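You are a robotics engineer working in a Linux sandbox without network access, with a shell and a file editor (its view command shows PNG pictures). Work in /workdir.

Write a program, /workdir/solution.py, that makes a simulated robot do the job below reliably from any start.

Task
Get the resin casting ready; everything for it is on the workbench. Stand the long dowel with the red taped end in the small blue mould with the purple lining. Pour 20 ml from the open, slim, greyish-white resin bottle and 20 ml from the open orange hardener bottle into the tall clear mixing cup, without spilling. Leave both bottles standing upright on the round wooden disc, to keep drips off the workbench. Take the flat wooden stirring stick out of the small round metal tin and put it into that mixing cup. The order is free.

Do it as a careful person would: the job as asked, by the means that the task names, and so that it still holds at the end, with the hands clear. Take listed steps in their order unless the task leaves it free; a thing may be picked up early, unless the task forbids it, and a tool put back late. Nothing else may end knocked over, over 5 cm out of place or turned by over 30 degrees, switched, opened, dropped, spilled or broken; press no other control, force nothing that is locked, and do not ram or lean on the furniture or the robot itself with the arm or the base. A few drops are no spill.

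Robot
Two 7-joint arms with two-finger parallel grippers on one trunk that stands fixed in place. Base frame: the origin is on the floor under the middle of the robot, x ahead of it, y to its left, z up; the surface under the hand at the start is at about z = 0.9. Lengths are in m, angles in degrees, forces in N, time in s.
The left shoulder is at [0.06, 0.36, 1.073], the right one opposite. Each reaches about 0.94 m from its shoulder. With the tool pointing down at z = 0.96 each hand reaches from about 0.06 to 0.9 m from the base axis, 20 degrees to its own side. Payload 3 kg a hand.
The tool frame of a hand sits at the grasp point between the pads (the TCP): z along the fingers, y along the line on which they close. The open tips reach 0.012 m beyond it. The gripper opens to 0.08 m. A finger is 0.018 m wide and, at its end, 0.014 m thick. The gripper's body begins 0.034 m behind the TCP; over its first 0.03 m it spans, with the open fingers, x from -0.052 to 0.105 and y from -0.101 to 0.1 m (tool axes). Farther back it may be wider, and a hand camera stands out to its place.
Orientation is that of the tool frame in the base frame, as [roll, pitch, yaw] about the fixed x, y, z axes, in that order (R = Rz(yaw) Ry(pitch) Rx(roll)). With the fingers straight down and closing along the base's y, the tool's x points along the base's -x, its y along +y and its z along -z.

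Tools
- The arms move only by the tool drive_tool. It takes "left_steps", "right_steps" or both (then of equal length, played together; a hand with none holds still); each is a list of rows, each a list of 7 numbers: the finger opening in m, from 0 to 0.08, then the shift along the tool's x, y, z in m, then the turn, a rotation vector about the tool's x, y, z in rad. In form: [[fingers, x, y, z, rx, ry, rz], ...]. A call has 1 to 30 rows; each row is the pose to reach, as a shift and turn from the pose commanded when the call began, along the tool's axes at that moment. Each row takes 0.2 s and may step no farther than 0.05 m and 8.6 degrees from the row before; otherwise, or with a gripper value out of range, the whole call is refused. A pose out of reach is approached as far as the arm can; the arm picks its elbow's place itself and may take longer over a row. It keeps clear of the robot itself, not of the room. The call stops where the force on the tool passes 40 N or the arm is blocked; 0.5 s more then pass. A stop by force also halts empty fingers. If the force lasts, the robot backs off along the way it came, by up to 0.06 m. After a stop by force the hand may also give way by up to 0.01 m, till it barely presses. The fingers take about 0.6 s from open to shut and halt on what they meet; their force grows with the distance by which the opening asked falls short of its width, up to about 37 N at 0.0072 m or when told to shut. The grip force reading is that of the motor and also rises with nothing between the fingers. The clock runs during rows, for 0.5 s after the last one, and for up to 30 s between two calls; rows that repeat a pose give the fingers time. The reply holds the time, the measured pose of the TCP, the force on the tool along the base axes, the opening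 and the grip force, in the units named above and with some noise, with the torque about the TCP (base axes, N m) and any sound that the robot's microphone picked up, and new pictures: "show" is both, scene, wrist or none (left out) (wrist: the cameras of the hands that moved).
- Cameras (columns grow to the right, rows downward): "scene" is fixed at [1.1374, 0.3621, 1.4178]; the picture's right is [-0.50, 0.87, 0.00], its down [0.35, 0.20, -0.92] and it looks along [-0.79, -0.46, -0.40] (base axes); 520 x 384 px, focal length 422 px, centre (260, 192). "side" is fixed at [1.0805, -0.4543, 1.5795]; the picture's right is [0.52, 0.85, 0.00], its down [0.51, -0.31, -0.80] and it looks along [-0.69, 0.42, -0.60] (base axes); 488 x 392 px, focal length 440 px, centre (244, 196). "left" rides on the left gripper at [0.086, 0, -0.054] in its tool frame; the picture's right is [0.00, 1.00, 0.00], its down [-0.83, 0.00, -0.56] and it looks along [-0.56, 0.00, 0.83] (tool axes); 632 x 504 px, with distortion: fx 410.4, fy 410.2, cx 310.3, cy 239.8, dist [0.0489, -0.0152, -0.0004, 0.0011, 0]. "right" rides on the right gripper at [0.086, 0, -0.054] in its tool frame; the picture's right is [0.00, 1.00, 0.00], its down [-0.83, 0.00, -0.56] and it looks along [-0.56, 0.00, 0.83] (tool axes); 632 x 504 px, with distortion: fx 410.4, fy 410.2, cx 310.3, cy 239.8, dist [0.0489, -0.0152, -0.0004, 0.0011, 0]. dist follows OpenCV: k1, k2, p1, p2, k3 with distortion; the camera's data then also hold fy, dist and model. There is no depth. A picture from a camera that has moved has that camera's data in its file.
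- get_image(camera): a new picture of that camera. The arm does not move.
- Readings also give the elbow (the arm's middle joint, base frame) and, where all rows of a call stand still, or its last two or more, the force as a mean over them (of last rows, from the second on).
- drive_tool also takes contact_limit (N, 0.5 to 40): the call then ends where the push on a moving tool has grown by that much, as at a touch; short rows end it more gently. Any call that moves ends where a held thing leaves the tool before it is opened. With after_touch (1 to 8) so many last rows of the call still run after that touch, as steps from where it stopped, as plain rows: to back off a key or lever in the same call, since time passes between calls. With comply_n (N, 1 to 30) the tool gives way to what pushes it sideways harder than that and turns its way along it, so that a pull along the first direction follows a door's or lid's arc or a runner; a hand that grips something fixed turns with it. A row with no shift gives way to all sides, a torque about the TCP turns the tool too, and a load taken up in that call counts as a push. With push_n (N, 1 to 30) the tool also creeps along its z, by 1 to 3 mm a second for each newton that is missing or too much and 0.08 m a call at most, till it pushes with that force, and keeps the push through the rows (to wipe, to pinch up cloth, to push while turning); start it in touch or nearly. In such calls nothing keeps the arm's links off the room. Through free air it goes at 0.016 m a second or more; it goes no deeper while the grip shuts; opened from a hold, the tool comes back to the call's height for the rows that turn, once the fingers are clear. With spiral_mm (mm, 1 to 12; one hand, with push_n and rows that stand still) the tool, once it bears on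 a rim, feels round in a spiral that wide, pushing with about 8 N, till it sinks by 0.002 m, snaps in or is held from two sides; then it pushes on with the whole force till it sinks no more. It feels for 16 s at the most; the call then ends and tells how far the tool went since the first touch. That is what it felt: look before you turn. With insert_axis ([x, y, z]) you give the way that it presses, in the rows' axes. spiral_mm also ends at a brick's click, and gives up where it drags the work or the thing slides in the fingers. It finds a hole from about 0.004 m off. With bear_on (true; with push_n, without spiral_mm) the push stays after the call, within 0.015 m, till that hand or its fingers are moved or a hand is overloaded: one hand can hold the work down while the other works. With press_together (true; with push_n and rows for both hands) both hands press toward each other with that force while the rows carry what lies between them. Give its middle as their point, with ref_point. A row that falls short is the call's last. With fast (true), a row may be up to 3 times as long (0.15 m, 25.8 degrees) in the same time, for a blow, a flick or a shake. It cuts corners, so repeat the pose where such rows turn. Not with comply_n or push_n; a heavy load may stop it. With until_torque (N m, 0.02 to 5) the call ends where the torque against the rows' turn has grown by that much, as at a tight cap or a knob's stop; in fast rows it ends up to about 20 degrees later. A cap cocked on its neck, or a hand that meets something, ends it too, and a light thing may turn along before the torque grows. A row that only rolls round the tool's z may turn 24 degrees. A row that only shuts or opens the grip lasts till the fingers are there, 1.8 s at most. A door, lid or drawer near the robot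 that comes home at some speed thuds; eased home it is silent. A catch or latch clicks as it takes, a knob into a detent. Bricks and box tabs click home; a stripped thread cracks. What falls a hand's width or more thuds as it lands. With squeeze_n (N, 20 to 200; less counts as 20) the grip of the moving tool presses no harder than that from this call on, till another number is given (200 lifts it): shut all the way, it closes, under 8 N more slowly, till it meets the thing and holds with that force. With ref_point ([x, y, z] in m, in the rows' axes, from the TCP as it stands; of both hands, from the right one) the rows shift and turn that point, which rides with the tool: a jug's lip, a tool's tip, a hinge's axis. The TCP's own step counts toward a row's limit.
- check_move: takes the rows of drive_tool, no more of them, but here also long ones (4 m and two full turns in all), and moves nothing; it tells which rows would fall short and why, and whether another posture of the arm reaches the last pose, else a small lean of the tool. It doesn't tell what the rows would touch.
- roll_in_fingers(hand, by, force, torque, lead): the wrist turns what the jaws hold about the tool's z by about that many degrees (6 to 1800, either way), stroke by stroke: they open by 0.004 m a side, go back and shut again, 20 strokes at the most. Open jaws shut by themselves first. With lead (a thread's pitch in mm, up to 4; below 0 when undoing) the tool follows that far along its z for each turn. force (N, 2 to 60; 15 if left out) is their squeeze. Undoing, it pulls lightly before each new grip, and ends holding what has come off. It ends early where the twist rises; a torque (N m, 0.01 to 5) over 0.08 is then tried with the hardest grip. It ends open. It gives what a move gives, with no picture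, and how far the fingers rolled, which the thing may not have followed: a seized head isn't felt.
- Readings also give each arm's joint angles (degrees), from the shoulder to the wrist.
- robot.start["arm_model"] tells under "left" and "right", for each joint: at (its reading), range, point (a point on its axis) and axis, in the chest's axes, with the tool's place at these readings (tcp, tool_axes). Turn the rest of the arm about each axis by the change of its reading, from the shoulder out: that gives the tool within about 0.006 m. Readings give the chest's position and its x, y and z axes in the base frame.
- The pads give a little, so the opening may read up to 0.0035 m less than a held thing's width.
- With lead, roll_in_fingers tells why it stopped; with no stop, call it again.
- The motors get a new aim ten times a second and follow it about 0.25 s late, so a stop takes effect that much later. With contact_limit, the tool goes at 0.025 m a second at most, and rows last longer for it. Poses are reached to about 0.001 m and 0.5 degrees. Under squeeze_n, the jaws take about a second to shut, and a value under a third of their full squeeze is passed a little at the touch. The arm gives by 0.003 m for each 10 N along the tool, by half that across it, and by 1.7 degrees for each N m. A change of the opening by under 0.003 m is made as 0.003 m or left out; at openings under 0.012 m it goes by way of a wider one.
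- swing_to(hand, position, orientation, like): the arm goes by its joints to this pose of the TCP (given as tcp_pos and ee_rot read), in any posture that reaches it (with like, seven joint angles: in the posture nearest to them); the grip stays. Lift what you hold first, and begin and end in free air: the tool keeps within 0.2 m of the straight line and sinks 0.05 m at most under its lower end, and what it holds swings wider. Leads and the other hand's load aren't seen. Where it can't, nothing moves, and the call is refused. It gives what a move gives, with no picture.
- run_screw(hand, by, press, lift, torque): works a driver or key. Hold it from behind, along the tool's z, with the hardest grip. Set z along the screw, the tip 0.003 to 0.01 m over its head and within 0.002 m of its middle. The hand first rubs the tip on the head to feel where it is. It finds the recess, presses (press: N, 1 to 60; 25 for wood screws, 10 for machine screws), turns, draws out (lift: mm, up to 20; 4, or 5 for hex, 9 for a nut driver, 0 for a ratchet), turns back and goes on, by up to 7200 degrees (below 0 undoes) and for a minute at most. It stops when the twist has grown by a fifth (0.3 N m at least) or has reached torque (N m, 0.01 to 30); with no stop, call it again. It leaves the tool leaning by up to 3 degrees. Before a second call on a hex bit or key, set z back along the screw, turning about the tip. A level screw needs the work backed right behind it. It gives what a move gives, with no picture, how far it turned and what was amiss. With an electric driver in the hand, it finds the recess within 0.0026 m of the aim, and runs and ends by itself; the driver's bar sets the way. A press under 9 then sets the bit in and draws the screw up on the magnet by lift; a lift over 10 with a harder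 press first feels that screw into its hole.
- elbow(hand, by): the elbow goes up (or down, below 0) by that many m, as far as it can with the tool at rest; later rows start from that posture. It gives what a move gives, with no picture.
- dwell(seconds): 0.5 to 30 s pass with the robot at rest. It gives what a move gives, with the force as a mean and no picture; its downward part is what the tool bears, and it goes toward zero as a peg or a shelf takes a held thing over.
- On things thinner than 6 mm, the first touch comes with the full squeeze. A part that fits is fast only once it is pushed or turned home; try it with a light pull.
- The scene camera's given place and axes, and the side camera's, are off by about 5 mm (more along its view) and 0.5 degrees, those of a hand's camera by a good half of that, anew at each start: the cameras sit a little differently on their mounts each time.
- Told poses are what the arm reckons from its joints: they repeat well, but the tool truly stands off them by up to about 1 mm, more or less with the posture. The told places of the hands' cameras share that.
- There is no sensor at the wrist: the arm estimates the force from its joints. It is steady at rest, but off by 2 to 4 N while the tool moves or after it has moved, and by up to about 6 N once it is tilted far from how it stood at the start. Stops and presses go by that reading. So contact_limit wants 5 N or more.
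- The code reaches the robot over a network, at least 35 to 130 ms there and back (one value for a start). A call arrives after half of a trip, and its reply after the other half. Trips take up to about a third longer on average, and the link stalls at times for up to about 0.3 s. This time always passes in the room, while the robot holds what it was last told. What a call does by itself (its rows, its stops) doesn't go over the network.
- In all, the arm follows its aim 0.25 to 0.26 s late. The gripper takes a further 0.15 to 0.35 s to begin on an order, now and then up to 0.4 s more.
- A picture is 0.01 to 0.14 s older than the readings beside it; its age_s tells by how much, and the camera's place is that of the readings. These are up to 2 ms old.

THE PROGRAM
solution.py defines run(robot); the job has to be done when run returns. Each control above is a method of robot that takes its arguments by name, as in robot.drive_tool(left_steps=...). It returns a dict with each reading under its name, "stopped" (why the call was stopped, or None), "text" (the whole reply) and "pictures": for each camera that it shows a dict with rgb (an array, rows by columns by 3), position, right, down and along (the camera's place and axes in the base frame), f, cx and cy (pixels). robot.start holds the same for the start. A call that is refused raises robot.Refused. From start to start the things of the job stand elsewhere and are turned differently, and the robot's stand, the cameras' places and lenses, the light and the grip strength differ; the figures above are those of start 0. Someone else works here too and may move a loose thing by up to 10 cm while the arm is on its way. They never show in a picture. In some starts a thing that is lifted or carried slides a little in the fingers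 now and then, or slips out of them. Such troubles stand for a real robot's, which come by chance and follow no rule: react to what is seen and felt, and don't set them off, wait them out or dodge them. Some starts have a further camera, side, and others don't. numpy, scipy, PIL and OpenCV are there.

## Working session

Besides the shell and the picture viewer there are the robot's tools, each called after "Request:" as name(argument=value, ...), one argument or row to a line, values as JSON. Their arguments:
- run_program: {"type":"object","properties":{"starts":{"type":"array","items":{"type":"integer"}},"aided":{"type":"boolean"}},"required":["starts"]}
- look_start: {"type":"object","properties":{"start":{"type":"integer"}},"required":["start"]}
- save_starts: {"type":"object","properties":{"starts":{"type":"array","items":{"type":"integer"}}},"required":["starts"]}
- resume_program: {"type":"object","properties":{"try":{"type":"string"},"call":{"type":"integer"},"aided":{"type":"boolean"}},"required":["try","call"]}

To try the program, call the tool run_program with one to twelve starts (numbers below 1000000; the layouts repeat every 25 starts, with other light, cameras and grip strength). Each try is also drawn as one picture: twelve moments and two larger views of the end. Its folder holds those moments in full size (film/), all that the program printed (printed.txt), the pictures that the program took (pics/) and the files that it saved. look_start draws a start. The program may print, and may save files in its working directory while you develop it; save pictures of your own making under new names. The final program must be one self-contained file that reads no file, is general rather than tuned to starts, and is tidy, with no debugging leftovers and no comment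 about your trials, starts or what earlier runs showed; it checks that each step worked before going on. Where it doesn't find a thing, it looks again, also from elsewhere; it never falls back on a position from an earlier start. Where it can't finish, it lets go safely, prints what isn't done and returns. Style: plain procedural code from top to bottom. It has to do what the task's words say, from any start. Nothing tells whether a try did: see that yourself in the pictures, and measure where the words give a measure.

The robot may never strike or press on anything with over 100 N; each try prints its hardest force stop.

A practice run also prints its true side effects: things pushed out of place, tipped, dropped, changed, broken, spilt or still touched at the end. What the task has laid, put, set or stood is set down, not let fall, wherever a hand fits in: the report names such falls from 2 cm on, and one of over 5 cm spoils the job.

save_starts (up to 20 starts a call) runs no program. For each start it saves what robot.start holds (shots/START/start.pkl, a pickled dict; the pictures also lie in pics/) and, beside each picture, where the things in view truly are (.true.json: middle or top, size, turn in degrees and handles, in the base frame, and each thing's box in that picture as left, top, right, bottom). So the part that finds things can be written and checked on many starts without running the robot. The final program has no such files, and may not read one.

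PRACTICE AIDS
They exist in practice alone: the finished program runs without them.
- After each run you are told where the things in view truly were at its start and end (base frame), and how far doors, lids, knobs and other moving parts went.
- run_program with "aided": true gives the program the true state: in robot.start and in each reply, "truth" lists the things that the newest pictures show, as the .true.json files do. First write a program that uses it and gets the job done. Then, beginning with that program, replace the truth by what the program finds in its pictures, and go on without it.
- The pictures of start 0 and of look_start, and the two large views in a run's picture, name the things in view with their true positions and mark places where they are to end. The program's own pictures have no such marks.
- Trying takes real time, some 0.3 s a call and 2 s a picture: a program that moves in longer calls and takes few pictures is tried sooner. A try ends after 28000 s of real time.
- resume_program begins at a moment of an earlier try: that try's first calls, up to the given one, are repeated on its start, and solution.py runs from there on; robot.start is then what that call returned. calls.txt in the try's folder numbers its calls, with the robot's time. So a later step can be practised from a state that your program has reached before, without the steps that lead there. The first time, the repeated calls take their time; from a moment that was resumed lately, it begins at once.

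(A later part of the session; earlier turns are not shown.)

```bash
cd /workdir; cat src/p4*.py; cat src/p5*.py
```

```text
# ---------------------------------------------------------------- planning

def box_shell(*spans):
    """Points on the faces of a box, given by its spans along x, y and z."""
    points = np.stack(np.meshgrid(*[np.linspace(a, b, int((b - a) / 0.014) + 2) for a, b in spans]), -1).reshape(-1, 3)
    return points[np.isclose(points[..., None], spans).any((1, 2))]


def column(foot, radius, height):
    """Points on the wall of an upright cylinder."""
    return np.vstack([circle(foot + h * UP, radius, int(700 * radius)) for h in np.arange(height, 0, -0.01)])


def without(points, foot, radius):
    return points[apart(points, foot) > radius]


def fingers(opening):
    """Points on the fingers, in the tool's axes."""
    return np.array([(x, sign * (opening / 2 + y), z) for x in (-0.009, 0.009) for sign in (-1, 1)
                     for z in np.linspace(-0.03, 0.012, 6) for y in (0, 0.017 - 0.25 * z)])


# The gripper's body, its plug, the camera with its stalk, and the wrist, in the tool's axes.
HAND = np.vstack([box_shell((-0.028, 0.028), (-0.101, 0.101), (-0.11, -0.035)),
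                  box_shell((-0.055, -0.028), (-0.02, 0.02), (-0.085, -0.042)),
                  box_shell((0.072, 0.115), (-0.022, 0.022), (-0.095, -0.048)),
                  box_shell((0.028, 0.072), (-0.015, 0.015), (-0.11, -0.075)),
                  circle([0, 0, -0.11], 0.088, 36), circle([0, 0, -0.15], 0.088, 36),
                  *[circle([0, 0, z], 0.05, 18) for z in np.arange(-0.29, -0.16, 0.03)]])
LINK_RADIUS = 0.055


def arm_model(start, hand):
    """An arm's joints as twists in the base frame, with its tool's pose at the joint angles 'at'."""
    told = start['arm_model'][hand]
    chest = frame(start['chest position'], np.array(start['chest axes']).T)
    points, axes = carried(chest, told['point']), unit(told['axis']) @ chest[:3, :3].T
    twists = np.zeros((7, 4, 4))
    twists[:, :3, :3], twists[:, :3, 3] = np.cross(np.eye(3), axes[:, None]), np.cross(points, axes)
    tool = chest @ frame(told['tcp'], Rotation.from_matrix(np.array(told['tool_axes']).T).as_matrix())
    return SimpleNamespace(at=np.radians(told['at']), limits=np.radians(told['range']).T, twists=twists, tool=tool,
                           points=np.c_[points, np.ones(7)], axes=np.c_[axes, np.zeros(7)])


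def forward(arm, joints):
    """The tool's pose, and a point and the axis of each joint."""
    angle = (joints - arm.at)[:, None, None]
    links = np.eye(4) + np.sin(angle) * arm.twists + (1 - np.cos(angle)) * arm.twists @ arm.twists
    for i in range(1, 7):
        links[i] = links[i - 1] @ links[i]
    return links[6] @ arm.tool, *(np.einsum('nij,nj->ni', links[:, :3], v) for v in (arm.points, arm.axes))


def inverse(arm, pose, joints):
    """Joint angles near the given ones that bring the tool to a pose, or None."""
    low, high = arm.limits
    for _ in range(40):
        tool, points, axes = forward(arm, joints)
        error = np.concatenate([pose[:3, 3] - tool[:3, 3], 0.3 * cv2.Rodrigues(pose[:3, :3] @ tool[:3, :3].T)[0][:, 0]])
        if np.abs(error).max() < 0.001:
            return joints
        jacobian = np.hstack([np.cross(axes, tool[:3, 3] - points), 0.3 * axes]).T
        freedom = np.clip(np.minimum(joints - low, high - joints) / 0.5, 0.02, 1)
        step = freedom * (jacobian.T @ np.linalg.solve((jacobian * freedom) @ jacobian.T + 1e-4 * np.eye(6), error))
        joints = np.clip(joints + step * min(1, 0.4 / np.abs(step).max()), low + 0.03, high - 0.03)
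    return None


def postures(arm, pose):
    """Some sets of joint angles, all with the elbow raised, that bring the tool to a pose."""
    seeds = [np.radians([-0.8 * swivel, 0, swivel, 110, 0, 80, arm.limits[:, 6].mean() * 180 / np.pi + roll])
             for swivel in (-45, 0, 45) for roll in (-70, 70)]
    found = []
    for joints in (inverse(arm, pose, seed) for seed in seeds):
        if joints is not None and all(np.abs(joints - other).max() > 0.3 for other in found):
            found.append(joints)
    return found


def forearm(arm, joints):
    """The centres of balls that fill an arm from its elbow to its wrist."""
    _, points, axes = forward(arm, joints)
    return [share * points[3] + (1 - share) * points[4] + across * axes[5]
            for share in (0, 0.2, 0.4, 0.7, 1) for across in (-0.075, 0, 0.075)]


def arm_surface(arm, joints):
    """Points on the outside of a whole arm."""
    tool, points, axes = forward(arm, joints)
    centres = [*forearm(arm, joints), *np.linspace(points[1] - 0.2 * UP, points[1], 5), *np.linspace(points[1], points[3], 7),
               points[1] - 0.075 * axes[1], points[1] + 0.075 * axes[1]]
    ball = LINK_RADIUS * unit(box_shell(*[(-0.025, 0.025)] * 3))
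    return np.vstack([carried(tool, HAND), *[centre + ball for centre in centres]])


def hand_room(poses, obstacles, load):
    """The least distance of the hand from the obstacles and the bench top; its load may come nearer to them."""
    points = np.array([carried(pose, np.vstack([HAND, load])) for pose in poses])
    distance = obstacles.query(points, distance_upper_bound=0.04)[0]
    distance[:, len(HAND):] = 3 * distance[:, len(HAND):] - 0.012
    return min(distance.min(), points[:, :len(HAND), 2].min() - BENCH - 0.005, 0.04)


def rehearse(arm, joints, poses, obstacles):
    """How far, at the least, the joints stay from their limits and the links from the obstacles along these poses."""
    slack, centres = 180.0, []
    for pose in poses:
        joints = inverse(arm, pose, joints)
        if joints is None:
            return 0.0, 0.0
        unstretched = joints[3] - np.radians(30)
        slack = min(slack, np.degrees(min(unstretched, *(joints - arm.limits[0]), *(arm.limits[1] - joints))))
        centres.append(forearm(arm, joints))
    centres = np.vstack(centres)
    return slack, min(obstacles.query(centres, distance_upper_bound=0.1)[0].min(), centres[:, 2].min() - BENCH) - LINK_RADIUS


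def ranked(arm, paths, obstacles, joints, load):
    """The paths that the arm can follow without touching anything, best first, as (merit, key, posture at the start).

    paths maps keys to lists of poses. Without joints, the arm may take any posture at a path's start."""
    found = []
    for key, path in paths.items():
        if hand_room(path, obstacles, load) < 0.006:
            continue
        poses = in_steps(path, 0.03, 12)
        room = hand_room(poses, obstacles, load)
        if room < 0.006:
            continue
        for start in postures(arm, path[0]) if joints is None else [joints]:
            slack, link_room = rehearse(arm, start, poses, obstacles)
            if slack > 4 and link_room > 0.006:
                found.append((1 / (20 / slack + 0.03 / min(room, link_room)), key, start))
    return sorted(found, key=lambda entry: -entry[0])

# ---------------------------------------------------------------- moving and looking

class Trouble(Exception):
    """A step did not work out."""


def tool_pose(job, hand):
    return frame(job.now[hand + '_tcp_pos'], Rotation.from_euler('xyz', job.now[hand + '_ee_rot'], degrees=True).as_matrix())


def joint_angles(job, hand):
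    return np.radians(job.now[hand + '_joint angles'])


def finger_gap(job, hand):
    return job.now[hand + '_gripper_width']


def holds(job, hand):
    """Whether the fingers are shut on something."""
    return job.opening[hand] == 0 and finger_gap(job, hand) > 0.0006


def play(job, hand, poses, **options):
    """Drive through poses, one for each row; tells why the arm stopped early, or None."""
    for first in range(0, len(poses), 30):
        to_tool = np.linalg.inv(tool_pose(job, hand))
        steps = [to_tool @ pose for pose in poses[first:first + 30]]
        rows = [[job.opening[hand], *step[:3, 3].tolist(), *rotvec(step[:3, :3]).tolist()] for step in steps]
        job.now = job.robot.drive_tool(**{hand + '_steps': rows}, **options)
        if job.now['stopped']:
            return job.now['stopped']
        distance, angle = gap(tool_pose(job, hand), poses[first + len(rows) - 1])
        if distance > 0.006 or angle > 2.5:
            return f'it fell short by {distance:.3f} m and {angle:.0f} degrees'
    return None


def move(job, hand, *path, pace=0.04, swing=7, **options):
    """Go through the poses of a path in straight lines; pace and swing are the most that a row shifts and turns."""
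    poses = in_steps([tool_pose(job, hand), *path], pace, swing)
    stopped = play(job, hand, poses + poses[-1:], **options)
    if stopped:
        raise Trouble(f'the {hand} arm stopped: {stopped}')


def set_fingers(job, hand, opening):
    job.opening[hand] = opening
    play(job, hand, [tool_pose(job, hand)] * 3)


def swing_to(job, hand, pose, joints):
    """Go by the joints to a pose high above the bench."""
    try:
        job.now = job.robot.swing_to(hand=hand, position=pose[:3, 3].tolist(), like=np.degrees(joints).tolist(),
                                     orientation=Rotation.from_matrix(pose[:3, :3]).as_euler('xyz', degrees=True).tolist())
    except job.robot.Refused as refusal:
        raise Trouble(f'the {hand} arm did not swing: {refusal}') from refusal
    if job.now['stopped']:
        raise Trouble(f"the {hand} arm stopped: {job.now['stopped']}")


def touch(job, hand, pose):
    """Creep toward a pose until the tool meets something; tells whether it did."""
    for _ in range(5):
        before = tool_pose(job, hand)
        stopped = play(job, hand, in_steps([before, pose], 0.0015, 1), contact_limit=6)
        #DEV
        note(job, 'touch', hand, bool(stopped), tool_pose(job, hand)[:3, 3].round(4), 'short', round(gap(tool_pose(job, hand), pose)[0], 4))
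        #END
        if not stopped or gap(before, tool_pose(job, hand))[0] < 0.001:
            break
    return bool(stopped)


def side(hand):
    return 1 if hand == 'left' else -1


def other(hand):
    return 'right' if hand == 'left' else 'left'


def hovering(job, hand, pose, z):
    """A pose moved to height z and drawn into the arm's easy reach."""
    shoulder = at_height(job.arm[hand].points[0], z)
    offset = at_height(pose[:3, 3], z) - shoulder
    return frame(shoulder + unit(offset) * np.clip(np.linalg.norm(offset), 0.33, 0.62), pose[:3, :3])


def park(job, hand):
    """Bring an empty hand to its resting place, high up at its own side."""
    rest, pose = frame([0.38, 0.55 * side(hand), 1.33], aim(0, 90)), tool_pose(job, hand)
    if pose[2, 3] < SURVEY_HEIGHT - 0.02:
        path = [pose, raised(pose, max(pose[2, 3], HOVER - 0.06)), hovering(job, hand, pose, SURVEY_HEIGHT)]
        play(job, hand, in_steps(path, 0.04, 7))
    if gap(pose, rest)[0] > 0.01:
        try:
            swing_to(job, hand, rest, np.radians([-15, -35, -15, 118, -10, 92, -28]))
        except Trouble:
            move(job, hand, rest)


def picture(job, hand):
    return job.robot.get_image(camera=hand)['pictures'][hand]


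def look(job, hand):
    view = make_view(picture(job, hand), finger_gap(job, hand), job.mount[hand])
    tint(view, job.bench[hand])
    return view


def survey_half(job, hand, shift):
    """Picture a hand's half of the bench from all round; the first survey also calibrates its camera."""
    job.opening[hand] = 0.08
    views = []
    for x, y, azimuth, pitch in SURVEY:
        pose = frame(shift + [x, y * side(hand), SURVEY_HEIGHT], aim(azimuth * side(hand), pitch))
        move(job, hand, pose, pace=0.045, swing=8)
        views.append(make_view(picture(job, hand), 0.08, np.zeros(6)))
    park(job, hand)
    if hand not in job.mount:
        job.mount[hand] = calibrate(views)
    for view in views:
        view['eye'], view['axes'] = mounted(view, job.mount[hand])
    job.bench[hand] = bench_colour(views)
    for view in views:
        tint(view, job.bench[hand])
    return views


def survey(job):
    """Picture the whole bench and map what stands on it; after each setback the viewpoints differ."""
    shift = 0.025 * heading(130 * job.setbacks) * (job.setbacks > 0)
    #DEV
    dev_tag(job, 'survey')
    #END
    for hand in HANDS:
        park(job, hand)
    job.views = [view for hand in HANDS for view in survey_half(job, hand, shift)]
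    job.clutter = find_clutter(job.views)
    job.found = {}


def locate(job, name):
    """The foot of one of the round things in the latest survey."""
    if name not in job.found:
        for area in [around(job.seen[name], 0.03), WORK_AREA] if name in job.seen else [WORK_AREA]:
            foot, score = find(name, job.views, area)
            #DEV
            note(job, 'locate', name, foot.round(4), round(score, 2), dev_error(job, name, foot))
            #END
            if score > SURE[name] and (area == WORK_AREA or apart(foot, job.seen[name]) < 0.005):
                break
        else:
            raise Trouble(f'the {name} is not to be found')
        job.found[name] = job.seen[name] = foot
    return job.found[name]


def options(job, hand, paths, obstacles, load, joints=None):
    """The paths that are clear of the obstacles and of the other arm, best first."""
    others = arm_surface(job.arm[other(hand)], joint_angles(job, other(hand)))
    return ranked(job.arm[hand], paths, cKDTree(np.vstack([obstacles, others])), joints, load)


def best_untried(job, found, what):
    """The key and the posture of the best of some options, those tried before counting less."""
    #DEV
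    note(job, 'choose', what, len(found), [(round(float(m), 2), k) for m, k, q in sorted(found, key=lambda o: -o[0] / 3 ** job.tried[what, o[1]])[:1]])
    #END
    if not found:
        raise Trouble(f'there is no clear way to {what}')
    _, key, joints = max(found, key=lambda option: option[0] / 3 ** job.tried[what, option[1]])
    job.tried[what, key] += 1
    return key, joints


def choose(job, hand, paths, obstacles, load, what):
    """The key of the best path that starts from the arm's present posture."""
    return best_untried(job, options(job, hand, paths, obstacles, load, joint_angles(job, hand)), what)[0]


def watch(job, hand, name, place, facing=None):
    """Have a free hand find a thing near a place, looking along facing if that is given; returns it and the view."""
    paths = {}
    for azimuth in range(0, 181, 15):
        way = heading(-azimuth * side(hand))
        for pitch in (65, 80) if facing is None or abs(way @ facing) > 0.6 else ():
            axes = aim(bearing(way), pitch)
            pose = frame(at_height(place - 0.33 * way, BENCH + 0.27) - axes @ CAMERA, axes)
            paths[azimuth, pitch] = [raised(pose, SURVEY_HEIGHT), pose]
    for _ in range(3):
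        key, joints = best_untried(job, options(job, hand, paths, job.clutter, NOTHING), f'look at the {name}')
        paths = {near: path for near, path in paths.items() if near == key or abs(near[0] - key[0]) > 20}
        high, pose = paths.pop(key)
        job.opening[hand] = 0.08
        swing_to(job, hand, high, joints)
        move(job, hand, pose)
        view = look(job, hand)
        park(job, hand)
        foot, score = find(name, [view], around(place, 0.12))
        #DEV
        note(job, 'watch', name, foot.round(4), round(score, 2), dev_error(job, name, foot))
        #END
        if score > SURE[name]:
            return foot, view
    raise Trouble(f'the {name} is no longer near its place')


def put_back(job, hand, lift):
    """Set a held thing down where it was taken from; lift is the path on which it was raised."""
    way = unit(lift[1][:3, 3] - lift[0][:3, 3])
    move(job, hand, *lift[:0:-1], shifted(lift[0], 0.025 * way), pace=0.02)
    touch(job, hand, shifted(lift[0], -0.003 * way))


def let_go(job):
    """Open the fingers a little and take both hands out of the way."""
    for hand in HANDS:
        set_fingers(job, hand, min(0.08, max(job.opening[hand], finger_gap(job, hand) + 0.02)))
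    for hand in sorted(HANDS, key=lambda hand: -tool_pose(job, hand)[2, 3]):
        park(job, hand)
```

```bash
cd /workdir; cat src/p6*.py
```

```text
# ---------------------------------------------------------------- the bottles

# The tool's pose in a bottle's axes: from behind and above, with the camera underneath, facing the bottle.
BOTTLE_GRIP = frame([-0.001, 0, 0.089], aim(0, 55))
CARRY = BENCH + 0.165
BORE = 0.02
DOSE = 20e-6 / (np.pi * BORE ** 2)
LEVELS = np.arange(0.02, 0.082, 0.0002)

# A bottle tilted by 82 degrees keeps about this level, and each further degree takes so much off it.
KEPT, KEPT_PER_DEGREE = 0.058, 0.0033


def standing(foot, azimuth):
    return frame(foot, turn(UP, azimuth))


def backed_off(pose):
    """A pose that holds a standing bottle, drawn back till the fingers are clear of it."""
    return shifted(pose, 0.025 * UP - 0.055 * unit(pose[:3, 2] * [1, 1, 0]))


def grab_paths(foot):
    paths = {}
    for azimuth in range(-60, 196, 15):
        grasp = standing(foot, azimuth) @ BOTTLE_GRIP
        far = shifted(grasp, 0.1 * UP - 0.11 * heading(azimuth))
        paths[azimuth] = [raised(far, HOVER), far, backed_off(grasp), grasp, shifted(grasp, (CARRY - foot[2]) * UP)]
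    return paths


def pouring(cup, way, tilt):
    """A bottle's pose at some tilt, with its lip over the cup and its body just clear of the rim.

    way gives the azimuth toward which it tilts and how far it is spun about its own axis."""
    azimuth, spin = way
    sin, cos = np.sin(np.radians(tilt)), np.cos(np.radians(tilt))
    neck, length = BOTTLE[-1]
    bulge = BOTTLE[1, 0] - neck
    to_rim = min(length, (CUP_RADIUS - 0.008 + bulge * cos) / max(sin, 0.01))
    lip = cup - 0.008 * heading(azimuth) + (CUP_HEIGHT + 0.021 + bulge * sin + to_rim * max(cos, 0)) * UP
    axes = turn(UP, azimuth) @ turn([0, 1, 0], tilt)
    return frame(lip - axes @ [neck, 0, length], axes @ turn(UP, spin))


def pour_paths(start, grip, cup):
    paths = {}
    for way in [(azimuth, spin) for azimuth in range(30, 161, 10) for spin in (-35, -20, 0, 25)]:
        poses = [pouring(cup, way, tilt) @ grip for tilt in (0, 15, 30, 60, 98)]
        paths[way] = [start, raised(poses[0], start[2, 3]), *poses]
    return paths


def place_paths(start, grip, disc, alone):
    """Ways to stand a bottle on the disc; the first one goes to the far side, to leave room for the second."""
    paths = {}
    for azimuth in range(0, 196, 15):
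        for aside in [0] if alone else range(0, 360, 45):
            down = standing(disc + DISC_HEIGHT * UP + 0.048 * heading(azimuth + aside), azimuth) @ grip
            paths[azimuth, aside] = [start, raised(down, start[2, 3]), down, backed_off(down), raised(backed_off(down), HOVER)]
    return paths


def wall_points(radius, angles, heights):
    """Points of a bottle's wall in its own axes; the angles count from the side that faces the camera."""
    angle, height = np.meshgrid(np.radians(angles), heights)
    return np.stack([-radius * np.cos(angle), radius * np.sin(angle), height], -1)


def print_azimuth(views, foot):
    """The azimuth toward which one of the two printed panels of a standing bottle faces; the other is opposite."""
    wall = wall_points(BOTTLE[1, 0], np.arange(0, 360, 5), np.arange(0.036, 0.086, 0.002))
    out, total = unit(wall[0] * [1, 1, 0]), 0
    for view in views:
        pixels, blue = project(view, foot + wall), view['log'][..., 2]
        seen = (out @ unit((view['eye'] - foot) * [1, 1, 0]) > 0.55) & (sample(view['free'], pixels).min(0) > 0.99)
        if seen.sum() > 4:
            rough = np.median(sample(blur(np.abs(blue - blur(blue, 2)), 1), pixels), 0)[seen]
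            total += (rough - rough.mean()) @ (out[seen] @ [1, 1j, 0]) ** 2
    return np.degrees(np.angle(total)) / 2


def unprinted(name, view):
    """A mask of the pixels that show neither the print of that bottle's label nor a glint."""
    blue = view['log'][..., 2]
    if name == 'resin':
        marked = cv2.morphologyEx(blue, cv2.MORPH_BLACKHAT, np.ones((15, 15))) > 0.15
        marked |= cv2.morphologyEx(blue, cv2.MORPH_TOPHAT, np.ones((1, 41))) > 0.3
    else:
        marked = cv2.morphologyEx(blue, cv2.MORPH_TOPHAT, np.ones((13, 13))) > 0.22
    return 1 - cv2.dilate(marked.astype(np.float32), np.ones((3, 3)))


def rise(view, image, mask, angles, depth):
    """For each level, from -1 to 1: how the image rises across it, along an arc of the liquid's edge."""
    pixels = project(view, wall_points(BORE, angles, LEVELS))
    seen = (sample(mask, pixels) > 0.99).astype(float)
    offsets = np.arange(-60, 61) * (LEVELS[1] - LEVELS[0])
    means, shares = [], []
    for sign in (1, -1):
        band = np.exp(-0.5 * (offsets / depth) ** 2) * (sign * offsets > 0)
        shares.append(ndimage.correlate1d(seen, band / band.sum(), axis=0))
        means.append(ndimage.correlate1d(seen * sample(image, pixels), band / band.sum(), axis=0) / (shares[-1] + 1e-6))
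    weight = above(np.minimum(*shares), 0.3, 1)
    return (np.tanh(means[0] - means[1]) * weight).sum(1) / (weight.sum(1) + 5)


def level_evidence(name, view):
    """For each level, how much the near and the far edge of the liquid's surface show there."""
    red, yellow, light, mask = view['red'], view['yellow'], view['light'], unprinted(name, view)
    near, far = np.linspace(-72, 72, 90), np.linspace(100, 260, 90)
    if name == 'resin':
        edges = [((red - yellow) / 0.03, near, 0.0008), ((light + 2 * red) / 0.06, far, 0.0008)]
    else:
        edges = [((-red - 0.5 * yellow) / 0.13, near, 0.0008), ((yellow - 0.3 * red) / 0.13, far, 0.0008), (-red / 0.5, near, 0.004)]
    return ndimage.gaussian_filter1d(sum(rise(view, image, mask, angles, depth) for image, angles, depth in edges), 2)


def slide(pivot, forward, up, pitch):
    """The pose of a thing after it has shifted, and turned about y through a pivot."""
    spin = turn([0, 1, 0], pitch)
    return frame(pivot + [forward, 0, up] - spin @ pivot, spin)


def slide_between(before, view, level):
    """The pose that a held bottle has slid to between two views given in its axes, or None if it has stayed."""
    heights = np.arange(-0.002, 0.1, 0.001)
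    angles = np.degrees(np.arcsin(np.linspace(-0.98, 0.98, 25)))
    wall = wall_points(BOTTLE[1, 0], angles, heights[np.abs(heights - level + 0.005) > 0.01]).reshape(-1, 3)
    old, new = (np.tanh(np.sqrt(np.square(np.gradient(v['log'], axis=(0, 1))).sum((0, 3))) / 0.1) for v in (before, view))
    best = np.zeros(3)
    for sigma, spans, counts in ((4, (0.006, 0.021, 15), (3, 29, 11)), (2, (0.004, 0.0015, 3), (7, 5, 7)),
                                 (1, (0.001, 0.0005, 0.8), (7, 7, 7))):
        tries = np.vstack([np.zeros(3), variants(best, spans, counts)])
        pattern = sample(blur(old, sigma), project(before, wall))
        found = sample(blur(new, sigma), project(view, [carried(slide(BOTTLE_GRIP[:3, 3], *x), wall) for x in tries]))
        match = unit(found - found.mean(1, keepdims=True)) @ unit(pattern - pattern.mean())
        best = tries[np.argmax(match)]
    return slide(BOTTLE_GRIP[:3, 3], *best) if match.max() > match[0] + 0.08 else None


def bottle_pose(job, hold):
    return tool_pose(job, 'right') @ np.linalg.inv(hold.grip)


def bottle_load(hold):
    """Points on a held bottle and on the fingers, in the tool's axes."""
    return np.vstack([carried(np.linalg.inv(hold.grip), column(np.zeros(3), BOTTLE[1, 0], BOTTLE[-1, 1])), fingers(0.08)])


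def upright(job, hold):
    """The tool's pose that holds the bottle upright at carrying height, where it is."""
    pose = bottle_pose(job, hold)
    return standing(at_height(pose[:3, 3], CARRY), bearing(pose[:3, 1]) - 90) @ hold.grip


def check_hold(job, hold):
    """Look at the held bottle and note any slide; returns whether it slid, and the view of what lies round it."""
    if not holds(job, 'right'):
        raise Trouble(f'the {hold.name} bottle is not in the hand')
    view = look(job, 'right')
    close = {**view, 'eye': hold.view['eye'], 'axes': hold.view['axes']}
    moved = slide_between(hold.view, close, hold.level)
    if moved is not None:
        back = np.linalg.inv(moved)
        hold.grip, close['eye'], close['axes'] = back @ hold.grip, carried(back, close['eye']), back[:3, :3] @ close['axes']
    #DEV
    note(job, 'hold', None if moved is None else (moved[:3, 3] * 1000).round(1), 'error', dev_held(job, hold.name, bottle_pose(job, hold)))
    #END
    hold.view = close
    hide(view, carried(bottle_pose(job, hold), column(-0.003 * UP, 0.023, 0.1)))
    return moved is not None, view


def read_level(hold, goal):
    """The level in the held bottle, or None where it doesn't show clearly; a goal narrows down where it may be."""
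    low, high = (2.2 * DOSE, 1) if goal is None else (goal - 0.5 * DOSE, goal + 1.2 * DOSE)
    evidence = level_evidence(hold.name, hold.view) * (LEVELS > low) * (LEVELS < high)
    level = LEVELS[np.argmax(evidence)]
    rival = evidence[np.abs(LEVELS - level) > 0.0025].max()
    #DEV
    note(None, 'level', round(level * 1000, 1), 'score', round(evidence.max(), 2), 'rival', round(rival, 2))
    #END
    return level if evidence.max() > max(0.4, 1.6 * rival) else None


def take_bottle(job, name, foot, obstacles):
    """Grip a standing bottle, with its print turned aside if that can be; returns the hold and the path of the lift."""
    paths, printed = grab_paths(foot), print_azimuth(job.views, foot)
    found = [(merit * (1.15 - above(abs(heading(azimuth) @ heading(printed)), 0.35, 0.95)), azimuth, joints)
             for merit, azimuth, joints in options(job, 'right', paths, obstacles, fingers(0.08))]
    azimuth, joints = best_untried(job, found, f'take the {name}')
    #DEV
    note(job, 'print', round(printed), 'grab', azimuth, 'off', round(abs((azimuth - printed + 90) % 180 - 90)))
    #END
    hover, far, near, grasp, lifted = paths[azimuth]
    swing_to(job, 'right', hover, joints)
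    for pose in (far, near):
        move(job, 'right', pose)
        #DEV
        dev_tag(job, name + ' near')
        #END
        seen, score = find(name, [look(job, 'right')], around(foot, 0.03), foot[2])
        #DEV
        note(job, 'near', name, round(score, 2), ((seen - foot) * 1000).round(1), dev_error(job, name, seen))
        #END
        if score < 0.35 or apart(seen, foot) > 0.008:
            raise Trouble(f'the {name} bottle is no longer where it was')
    move(job, 'right', grasp, pace=0.015)
    set_fingers(job, 'right', 0)
    if not 0.036 < finger_gap(job, 'right') < 0.044:
        raise Trouble(f'the fingers did not close round the {name} bottle')
    #DEV
    dev_tag(job, name + ' shut')
    #END
    hold = SimpleNamespace(name=name, grip=BOTTLE_GRIP, view=look(job, 'right'))
    back = np.linalg.inv(bottle_pose(job, hold))
    hold.view['eye'], hold.view['axes'] = carried(back, hold.view['eye']), back[:3, :3] @ hold.view['axes']
    hold.level = LEVELS[np.argmax(level_evidence(name, hold.view))]
    return hold, [grasp, lifted]


def bring_over_cup(job, hold, cup, obstacles):
    """Hold the bottle upright over the cup, placed for pouring; returns the way of pouring."""
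    move(job, 'right', upright(job, hold), pace=0.02)
    paths = pour_paths(tool_pose(job, 'right'), hold.grip, cup)
    obstacles = np.vstack([obstacles, column(cup, CUP_RADIUS, CUP_HEIGHT)])
    way = choose(job, 'right', paths, obstacles, bottle_load(hold), f'pour the {hold.name}')
    move(job, 'right', *paths[way][1:3], pace=0.03)
    return way


def dip(job, hold, cup, way, tilt):
    """Tilt the bottle over the cup, let it run and right it again; tells whether it got to that tilt."""
    tilts = np.r_[np.arange(0, tilt - 9, 7), np.linspace(tilt - 8, tilt, 5)]
    stopped = play(job, 'right', in_steps([tool_pose(job, 'right'), *[pouring(cup, way, t) @ hold.grip for t in tilts]], 0.045, 8.3))
    if not stopped:
        job.now = job.robot.dwell(seconds=5)
    reached = np.degrees(np.arccos(min(bottle_pose(job, hold)[2, 2], 1)))
    #DEV
    note(job, 'dip', round(tilt, 1), round(reached, 1), stopped)
    #END
    move(job, 'right', *[pouring(cup, way, t) @ hold.grip for t in np.linspace(max(reached - 5, 0), 0, 12)], swing=8.3)
    job.now = job.robot.dwell(seconds=1)
    return not stopped and abs(reached - tilt) < 1


def pour(job, hold, cup, obstacles):
    """Pour the dose into the cup in a few dips, each one aimed by how far the level fell in the one before."""
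    kept, tilt, way, unclear = KEPT, None, None, 0
    for _ in range(16):
        way = way or bring_over_cup(job, hold, cup, obstacles)
        #DEV
        dev_tag(job, hold.name + ' level')
        #END
        slid, view = check_hold(job, hold)
        seen, score = find('cup', [view], around(cup, 0.03))
        #DEV
        note(job, 'cup', round(score, 2), dev_error(job, 'cup', seen))
        #END
        gone = score < SURE['cup']
        if gone:
            move(job, 'right', shifted(upright(job, hold), 0.08 * UP), pace=0.02)
            seen, _ = watch(job, 'left', 'cup', cup)
        if gone or slid or apart(seen, cup) > 0.006:
            cup, way = seen, None
            if slid:
                kept, tilt = kept - 0.003, None
            continue
        level = read_level(hold, job.goal.get(hold.name))
        if level is None:
            way, unclear = None, unclear + 1
            if unclear > 2:
                break
            continue
        if tilt is not None:
            fell = hold.level - level
            kept = level - (0.13 * fell if fell > 0.0005 else -0.0015) + KEPT_PER_DEGREE * (tilt - 82)
        hold.level = level
        rest = level - job.goal.setdefault(hold.name, level - DOSE)
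        if rest < 0.0006:
            job.poured[hold.name] = 20 * (1 - rest / DOSE)
            return
        fall = min(rest, 0.007) if tilt is None else rest if rest < 0.004 else 0.75 * rest
        tilt = 82 + (kept - level + 1.13 * fall) / KEPT_PER_DEGREE
        if tilt > 98:
            break
        if not dip(job, hold, cup, way, tilt):
            tilt, way = None, None
    raise Trouble(f'the {hold.name} could not be measured out')


def stand_on_disc(job, hold, disc, obstacles, alone):
    """Set the held bottle down on the disc and draw the hand back."""
    for _ in range(4):
        move(job, 'right', upright(job, hold), pace=0.02)
        paths = place_paths(tool_pose(job, 'right'), hold.grip, disc, alone)
        key = choose(job, 'right', paths, obstacles, bottle_load(hold), f'stand the {hold.name} on the disc')
        _, over, down, back, clear = paths[key]
        move(job, 'right', over, shifted(down, 0.035 * UP), pace=0.03)
        #DEV
        dev_tag(job, hold.name + ' over disc')
        #END
        slid, view = check_hold(job, hold)
        score = find_ring('disc', [view], around(disc, 0.005), 0.2)[1]
        #DEV
        note(job, 'disc', round(score, 2), dev_error(job, 'disc', disc))
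        #END
        if score < 0.25:
            move(job, 'right', shifted(over, 0.08 * UP), pace=0.02)
            seen, _ = watch(job, 'left', 'disc', disc)
            if apart(seen, disc) > 0.015:
                disc = seen
                continue
            move(job, 'right', shifted(down, 0.035 * UP), pace=0.03)
        if not slid and touch(job, 'right', shifted(down, -0.008 * UP)):
            set_fingers(job, 'right', 0.08)
            move(job, 'right', backed_off(tool_pose(job, 'right')), pace=0.015)
            move(job, 'right', clear)
            return
    raise Trouble(f'the {hold.name} bottle found no footing on the disc')


def on_disc(job, name):
    """The foot of a bottle if it stands upright on the disc, else None."""
    disc = locate(job, 'disc')
    foot, score = find(name, job.views, around(disc, DISC_RADIUS), BENCH + DISC_HEIGHT)
    #DEV
    note(job, 'on disc', name, round(score, 2), round(apart(foot, disc), 3))
    #END
    return foot if score > 0.6 * SURE[name] and apart(foot, disc) < DISC_RADIUS - BOTTLE[1, 0] else None


def bottle_done(job, name):
    return name in job.poured and on_disc(job, name) is not None


def do_bottle(job, name):
    """Pour the dose from a bottle, unless that is done, and stand the bottle on the disc."""
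    cup, disc, foot = locate(job, 'cup'), locate(job, 'disc'), on_disc(job, name)
    foot = locate(job, name) if foot is None else foot
    clutter = np.vstack([without(job.clutter, foot, 0.045), job.dowel])
    with_cup = np.vstack([clutter, column(cup, CUP_RADIUS, CUP_HEIGHT)])
    alone = all(on_disc(job, neighbour) is None for neighbour in ('resin', 'hardener') if neighbour != name)
    hold, lift = take_bottle(job, name, foot, with_cup)
    try:
        move(job, 'right', lift[1], pace=0.02)
        try:
            if name not in job.poured:
                pour(job, hold, cup, clutter)
        finally:
            if holds(job, 'right'):
                stand_on_disc(job, hold, disc, with_cup, alone)
    finally:
        if holds(job, 'right'):
            move(job, 'right', upright(job, hold), pace=0.02)
            put_back(job, 'right', [pose @ np.linalg.inv(BOTTLE_GRIP) @ hold.grip for pose in lift])
```

```bash
cd /workdir; cat src/p7*.py; cat src/p8*.py; cat dev/x2.py; cat dev/hooks.py; cat dev/build.sh
```

```text
# ---------------------------------------------------------------- the stick and the dowel

def leaning(foot, azimuth, lean):
    """A rod's pose: its z runs up the rod, which leans toward azimuth, and its x points out of its upper side."""
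    return frame(foot, turn(UP, azimuth) @ turn([0, 1, 0], lean) @ turn(UP, 180))


def rod_pose(foot, way):
    return leaning(foot, bearing(way), np.degrees(np.arccos(unit(way)[2])))


def along(pose, distance):
    return shifted(pose, distance * pose[:3, 2])


def rod_points(pose, start, end):
    return carried(pose, np.arange(start, end, 0.008)[:, None] * UP)


def rod_load(grip, span):
    """Points on a span of a held rod and on the fingers, in the tool's axes."""
    return np.vstack([rod_points(np.linalg.inv(grip), *span), fingers(0.02)])


def rod_grab_path(job, hand, grasp):
    """The way down to a grasp along the fingers, and straight up from it."""
    near, lifted = along(grasp, -0.06), shifted(grasp, 0.08 * UP)
    return [hovering(job, hand, near, HOVER), shifted(near, 0.04 * UP), near, grasp, lifted, hovering(job, hand, lifted, HOVER)]


def plan_rod(job, name, rod, span, grips, place_paths, obstacles):
    """The hand, grip, path and posture for taking a rod; grips that also serve to put it in its place come first."""
    paths = {hand: {key: rod_grab_path(job, hand, rod @ grip) for key, grip in grips.items()} for hand in HANDS}
    takes = sorted([(merit, (hand, key), joints) for hand in HANDS
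                    for merit, key, joints in options(job, hand, paths[hand], obstacles, NOTHING)], key=lambda take: -take[0])
    direct = []
    for merit, (hand, key), joints in takes:
        grip = grips[key]
        places = options(job, hand, place_paths(paths[hand][key][-1], grip), obstacles, rod_load(grip, span), joints)
        direct += [(min(merit, places[0][0]), (hand, key), joints)] if places else []
        if sum(option[0] > 0.7 * merit for option in direct) > 3:
            break
    #DEV
    note(job, 'takes', len(takes), [(round(float(m), 2), k) for m, k, q in takes[:1]], 'direct', len(direct))
    #END
    (hand, key), joints = best_untried(job, direct or takes, f'take the {name}')
    return hand, grips[key], paths[hand][key], joints


def obstacles_round(job, *names):
    """The mapped clutter, in which these holders are replaced by their bare walls."""
    points = np.vstack([job.clutter, job.dowel])
    for name in names:
        radius, height = RINGS[name][1]
        points = np.vstack([without(points, locate(job, name), radius + 0.02), column(locate(job, name), radius, height)])
    return points


def stick_grips():
    """The tool's poses in the stick's axes that take its upper end by the flat faces."""
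    return {(swing, flip): along(frame([0, 0, STICK_LENGTH - 0.008], turn([1, 0, 0], swing) @ aim(flip, 90)), -0.002 - 0.00015 * abs(swing))
            for swing in (-32, -16, 0, 16, 32) for flip in (90, 270)}


def stick_place_paths(start, grip, cup):
    """Ways to lower the stick upright into the middle of the cup."""
    paths = {}
    for spin in range(0, 360, 15):
        down = standing(cup + 0.004 * UP, spin) @ grip
        over, away = shifted(down, (CUP_HEIGHT + 0.03) * UP), along(down, -0.05)
        paths[spin] = [start, over, down, away, shifted(away, 0.05 * UP)]
    return paths


def dowel_grips():
    """The tool's poses in the axes of the lying dowel, with the finger tips just above the bench top."""
    grips = {}
    for spot, tilt, flip in [(spot, tilt, flip) for spot in range(20, 231, 15) for tilt in (-26, -13, 0, 13, 26) for flip in (0, 180)]:
        axes = turn([0, 1, 0], tilt - 90) @ turn(UP, flip)
        tips = 0.009 * abs(np.sin(np.radians(tilt))) + 0.001 - DOWEL_RADIUS
        grips[spot, tilt, flip] = frame(np.array([tips, 0, spot / 1000]) - 0.012 * axes[:, 2], axes)
    return grips


TIP_ASIDE, DOWEL_LEAN, TIP_HEIGHT = 0.012, 37, 0.0205


def dowel_place_paths(start, grip, mould):
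    """The taped end goes down into the mould and over to its wall, while the shaft is leant onto the opposite rim."""
    paths = {}
    for azimuth in range(-180, 180, 15):
        poses = [leaning(mould - aside * heading(azimuth) + TIP_HEIGHT * UP, azimuth, lean)
                 for aside, lean in np.linspace((0.006, 20), (TIP_ASIDE, DOWEL_LEAN), 4)]
        over, away = along(poses[0], 0.06) @ grip, along(poses[-1] @ grip, -0.06)
        paths[azimuth] = [start, shifted(over, 0.05 * UP), over, *[pose @ grip for pose in poses], away, shifted(away, 0.12 * UP)]
    return paths


def stick_done(job): pass
def do_stick(job): pass
def dowel_done(job): pass
def do_dowel(job): pass

# ---------------------------------------------------------------- the job

# Each step as (what it is, the check that it is done, the doing).
STEPS = [('pouring 20 ml of resin and standing its bottle on the disc',
          lambda job: bottle_done(job, 'resin'), lambda job: do_bottle(job, 'resin')),
         ('pouring 20 ml of hardener and standing its bottle on the disc',
          lambda job: bottle_done(job, 'hardener'), lambda job: do_bottle(job, 'hardener')),
         ('putting the stirring stick into the mixing cup', stick_done, do_stick),
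         ('standing the dowel in the mould', dowel_done, do_dowel)]
TRIES = 6


def is_done(job, check):
    try:
        return check(job)
    except Trouble:
        return False


def work(job):
    """Survey the bench and take up the first step that isn't done, till none is left or none has a try left."""
    tries = Counter()
    while True:
        survey(job)
        job.undone = [step for step in STEPS if not is_done(job, step[1])]
        due = [step for step in job.undone if tries[step] < TRIES]
        if not due:
            return
        step = min(due, key=lambda step: tries[step] // 3)
        tries[step] += 1
        try:
            step[2](job)
        except (Trouble, job.robot.Refused) as trouble:
            print(f'Setback in {step[0]}: {trouble}')
            job.setbacks += 1
        let_go(job)


def run(robot):
    #DEV
    robot = Spy(robot)
    #END
    job = SimpleNamespace(robot=robot, now=robot.start, arm={hand: arm_model(robot.start, hand) for hand in HANDS},
                          opening={hand: 0.08 for hand in HANDS}, mount={}, bench={}, seen={}, tried=Counter(),
                          setbacks=0, goal={}, poured={}, released=set(), dowel=NOTHING, undone=STEPS)
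    #DEV
    return dev_run(job)
    #END
    try:
        work(job)
    except (Trouble, robot.Refused) as trouble:
        print(f'Stopping: {trouble}')
    for name, amount in job.poured.items():
        print(f'Poured {amount:.1f} ml of {name}.')
    for what, _, _ in job.undone:
        print(f'Not done: {what}.')

def variant(n):
    import fcntl
    with open('/workdir/dev/counter', 'a+') as f:
        fcntl.flock(f, fcntl.LOCK_EX); f.seek(0); k = len(f.read()); f.write('x')
    return k % n
def layout_of(job):
    import json, glob
    c = job.robot.T['mixing cup']['centre']; h = job.robot.T['resin bottle']['centre']
    for s in range(15):
        T = {o['name']: o for f in glob.glob(f'/workdir/shots/{s}/pics/*.true.json') for o in json.load(open(f))['things']}
        if np.abs(np.subtract(T['mixing cup']['centre'], c)).max() < 0.003: return s, T
def true_rod(o, L):
    way = np.cos(np.radians(o['tilt'])) * heading(o['yaw']) + np.sin(np.radians(o['tilt'])) * UP
    return np.array(o['centre']) - 0.5 * L * way, way
def peek(job, tag, cam='scene'):
    dev_tag(job, tag); job.robot.get_image(camera=cam)
    d, m = job.robot.T['taped dowel'], job.robot.T['silicone mould']
    f, w = true_rod(d, DOWEL_LENGTH)
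    note(job, tag, 'dowel', d['centre'], d['tilt'], d['yaw'], d['foot_top_z'], 'mould', m['centre'], m['tilt'])
def work(job):
    global TIP_ASIDE, DOWEL_LEAN, TIP_HEIGHT
    s, T = layout_of(job)
    job.clutter = pickle.load(open(f'/workdir/dev/clutter_{s}.pkl', 'rb'))
    job.found = {n: at_height(T[NAMES[n]]['centre'], BENCH) for n in ('cup', 'tin', 'mould')}
    V = [(0.012, 37), (0.012, 33), (0.012, 41), (0.015, 41), (0.015, 45), (0.009, 33), (0.012, 29), (0.018, 41)]
    TIP_ASIDE, DOWEL_LEAN = V[variant(len(V))]
    print('layout', s, TIP_ASIDE, DOWEL_LEAN)
    for hand in HANDS: park(job, hand)
    f, w = true_rod(T['taped dowel'], DOWEL_LENGTH); d = rod_pose(f + w * DOWEL_LENGTH, -w)
    ob = obstacles_round(job, 'tin', 'cup', 'mould'); mould = job.found['mould']
    hand, grip, path, joints = plan_rod(job, 'dowel', d, (0.06, DOWEL_LENGTH), dowel_grips(), lambda a, g: dowel_place_paths(a, g, mould), ob)
    high, above_, near, grasp, lifted, hover = path
    job.opening[hand] = 0.02
    swing_to(job, hand, high, joints)
    move(job, hand, above_, near)
    dev_tag(job, 'dowel near'); picture(job, hand)
    move(job, hand, grasp, pace=0.012)
    F = lambda: (job.now[hand + '_wrist_force'], job.now[hand + '_tcp_pos'], finger_gap(job, hand))
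    note(job, 'down', *F(), grasp[:3, 3])
    set_fingers(job, hand, 0); note(job, 'shut', *F())
    move(job, hand, lifted, pace=0.012); move(job, hand, hover, pace=0.025); note(job, 'lifted', *F())
    paths = dowel_place_paths(tool_pose(job, hand), grip, mould)
    key = choose(job, hand, paths, ob, rod_load(grip, (0.06, DOWEL_LENGTH)), 'put')
    _, top, over, *inward, away, clear = paths[key]
    move(job, hand, top, over, pace=0.025); peek(job, 'over')
    move(job, hand, inward[0], pace=0.01); peek(job, 'inside')
    move(job, hand, *inward[1:], pace=0.005, swing=1.5); peek(job, 'leant'); note(job, 'F', *F())
    set_fingers(job, hand, 0.02); peek(job, 'open')
    move(job, hand, away, pace=0.012); move(job, hand, clear)
    job.now = job.robot.dwell(seconds=10); peek(job, 'end')
    picture(job, hand)

import pickle, time, traceback
np.set_printoptions(precision=4, suppress=True, linewidth=200)
NAMES = {'cup': 'mixing cup', 'disc': 'round table top', 'tin': 'stick tin', 'mould': 'silicone mould', 'resin': 'resin bottle',
         'hardener': 'hardener bottle', 'dowel': 'taped dowel', 'stick': 'stirring stick'}
SPY = []
class Spy:
    def __init__(self, robot):
        self.robot = robot; self.start = robot.start; self.Refused = robot.Refused; self.T = {}; self.log = []; self.n = 0; self.now = robot.start; self.tag = ''; self.grip = None
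        SPY.append(self); self.f = open('dev.txt', 'w'); self.t0 = time.time()
        self.take('start', {}, robot.start)
    def take(self, name, kw, r):
        if 'clock' in r and 'left_tcp_pos' in r: self.now = r
        t = r.get('truth') or []
        if isinstance(t, dict): t = t['things']
        for o in t:
            old = self.T.get(o['name'])
            if old and 'centre' in o and name == 'get_image' and np.linalg.norm(np.subtract(old['centre'], o['centre'])) > 0.004 and not self.tag.startswith(tuple(k for k in ('resin', 'hardener', 'stick', 'dowel') if NAMES[k] == o['name'] and 'near' not in self.tag)):
                note(None, 'TRUTH', o['name'], old['centre'], '->', o['centre'], 'tilt', o.get('tilt'), 'tag', self.tag)
            self.T[o['name']] = o
        self.log.append(dict(n=self.n, call=name, cam=kw.get('camera'), tag=self.tag, truth=t if name in ('get_image', 'start') else [], grip=self.grip,
                             now={k: v for k, v in self.now.items() if k.startswith(('left', 'right', 'clock'))}, text=r.get('text') if r.get('stopped') else None))
    def __getattr__(self, name):
        def call(**kw):
            self.n += 1
            r = getattr(self.robot, name)(**kw); self.take(name, kw, r)
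            if r.get('stopped') and 'contact_limit' not in kw: note(None, 'STOPPED', r['stopped'][:150])
            for line in (r.get('text') or '').split('\n'):
                if 'sound' in line.lower() or 'heard' in line.lower(): note(None, 'SOUND', line[:150])
            return r
        return call
def note(job, *a):
    if SPY: s = SPY[-1]; print('[%d %.0fs]' % (s.n, s.now['clock']), *a, file=s.f, flush=True)
def dev_error(job, name, foot):
    o = job.robot.T.get(NAMES[name])
    return '' if o is None else ((foot - o['centre'])[:2] * 1000).round(1)
def dev_held(job, name, pose):
    o = job.robot.T.get(NAMES[name])
    return '' if o is None else ((carried(np.linalg.inv(pose), o['centre']) - [0, 0, 0.06]) * 1000).round(1)
def dev_rod(job, name, pose):
    o = job.robot.T.get(NAMES[name])
    if o is None: return ''
    c = (carried(np.linalg.inv(pose), o['centre']) - [0, 0, o['size'][0] / 2]) * 1000
    return f"{c.round(1)} elev {np.degrees(np.arcsin(pose[2, 2])):.0f}/{o['tilt']} az {bearing(pose[:3, 2]):.0f}/{o['yaw']}"
def dev_truth(job, name): return {k: v for k, v in job.robot.T.get(NAMES[name], {}).items() if k in ('centre', 'tilt', 'yaw', 'foot_top_z')}
def dev_tag(job, tag): job.robot.tag = tag
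_print = print
def dev_run(job):
    global print
    print = lambda *a, **k: (_print(*a, **k), 'file' in k or note(None, *a))
    try: work(job)
    except Exception: print(traceback.format_exc()[-700:])
    pickle.dump(dict(log=job.robot.log, mount=job.mount, bench=job.bench), open('log.pkl', 'wb'))
    print('clock', job.robot.now['clock'], 'calls', job.robot.n, 'real', round(time.time() - job.robot.t0), {k: round(float(v), 1) for k, v in job.poured.items()}, 'undone', [s[0][:25] for s in job.undone])
#!/bin/bash
# usage: build.sh final | build.sh dev [extra files]
cd /workdir
if [ "$1" = final ]; then cat src/p*.py | sed '/^ *#DEV/,/^ *#END/d' > solution.py
else shift; cat src/p*.py dev/hooks.py "$@" > solution.py; fi
python3 -c "import ast;ast.parse(open('solution.py').read())" && wc -l solution.py
```

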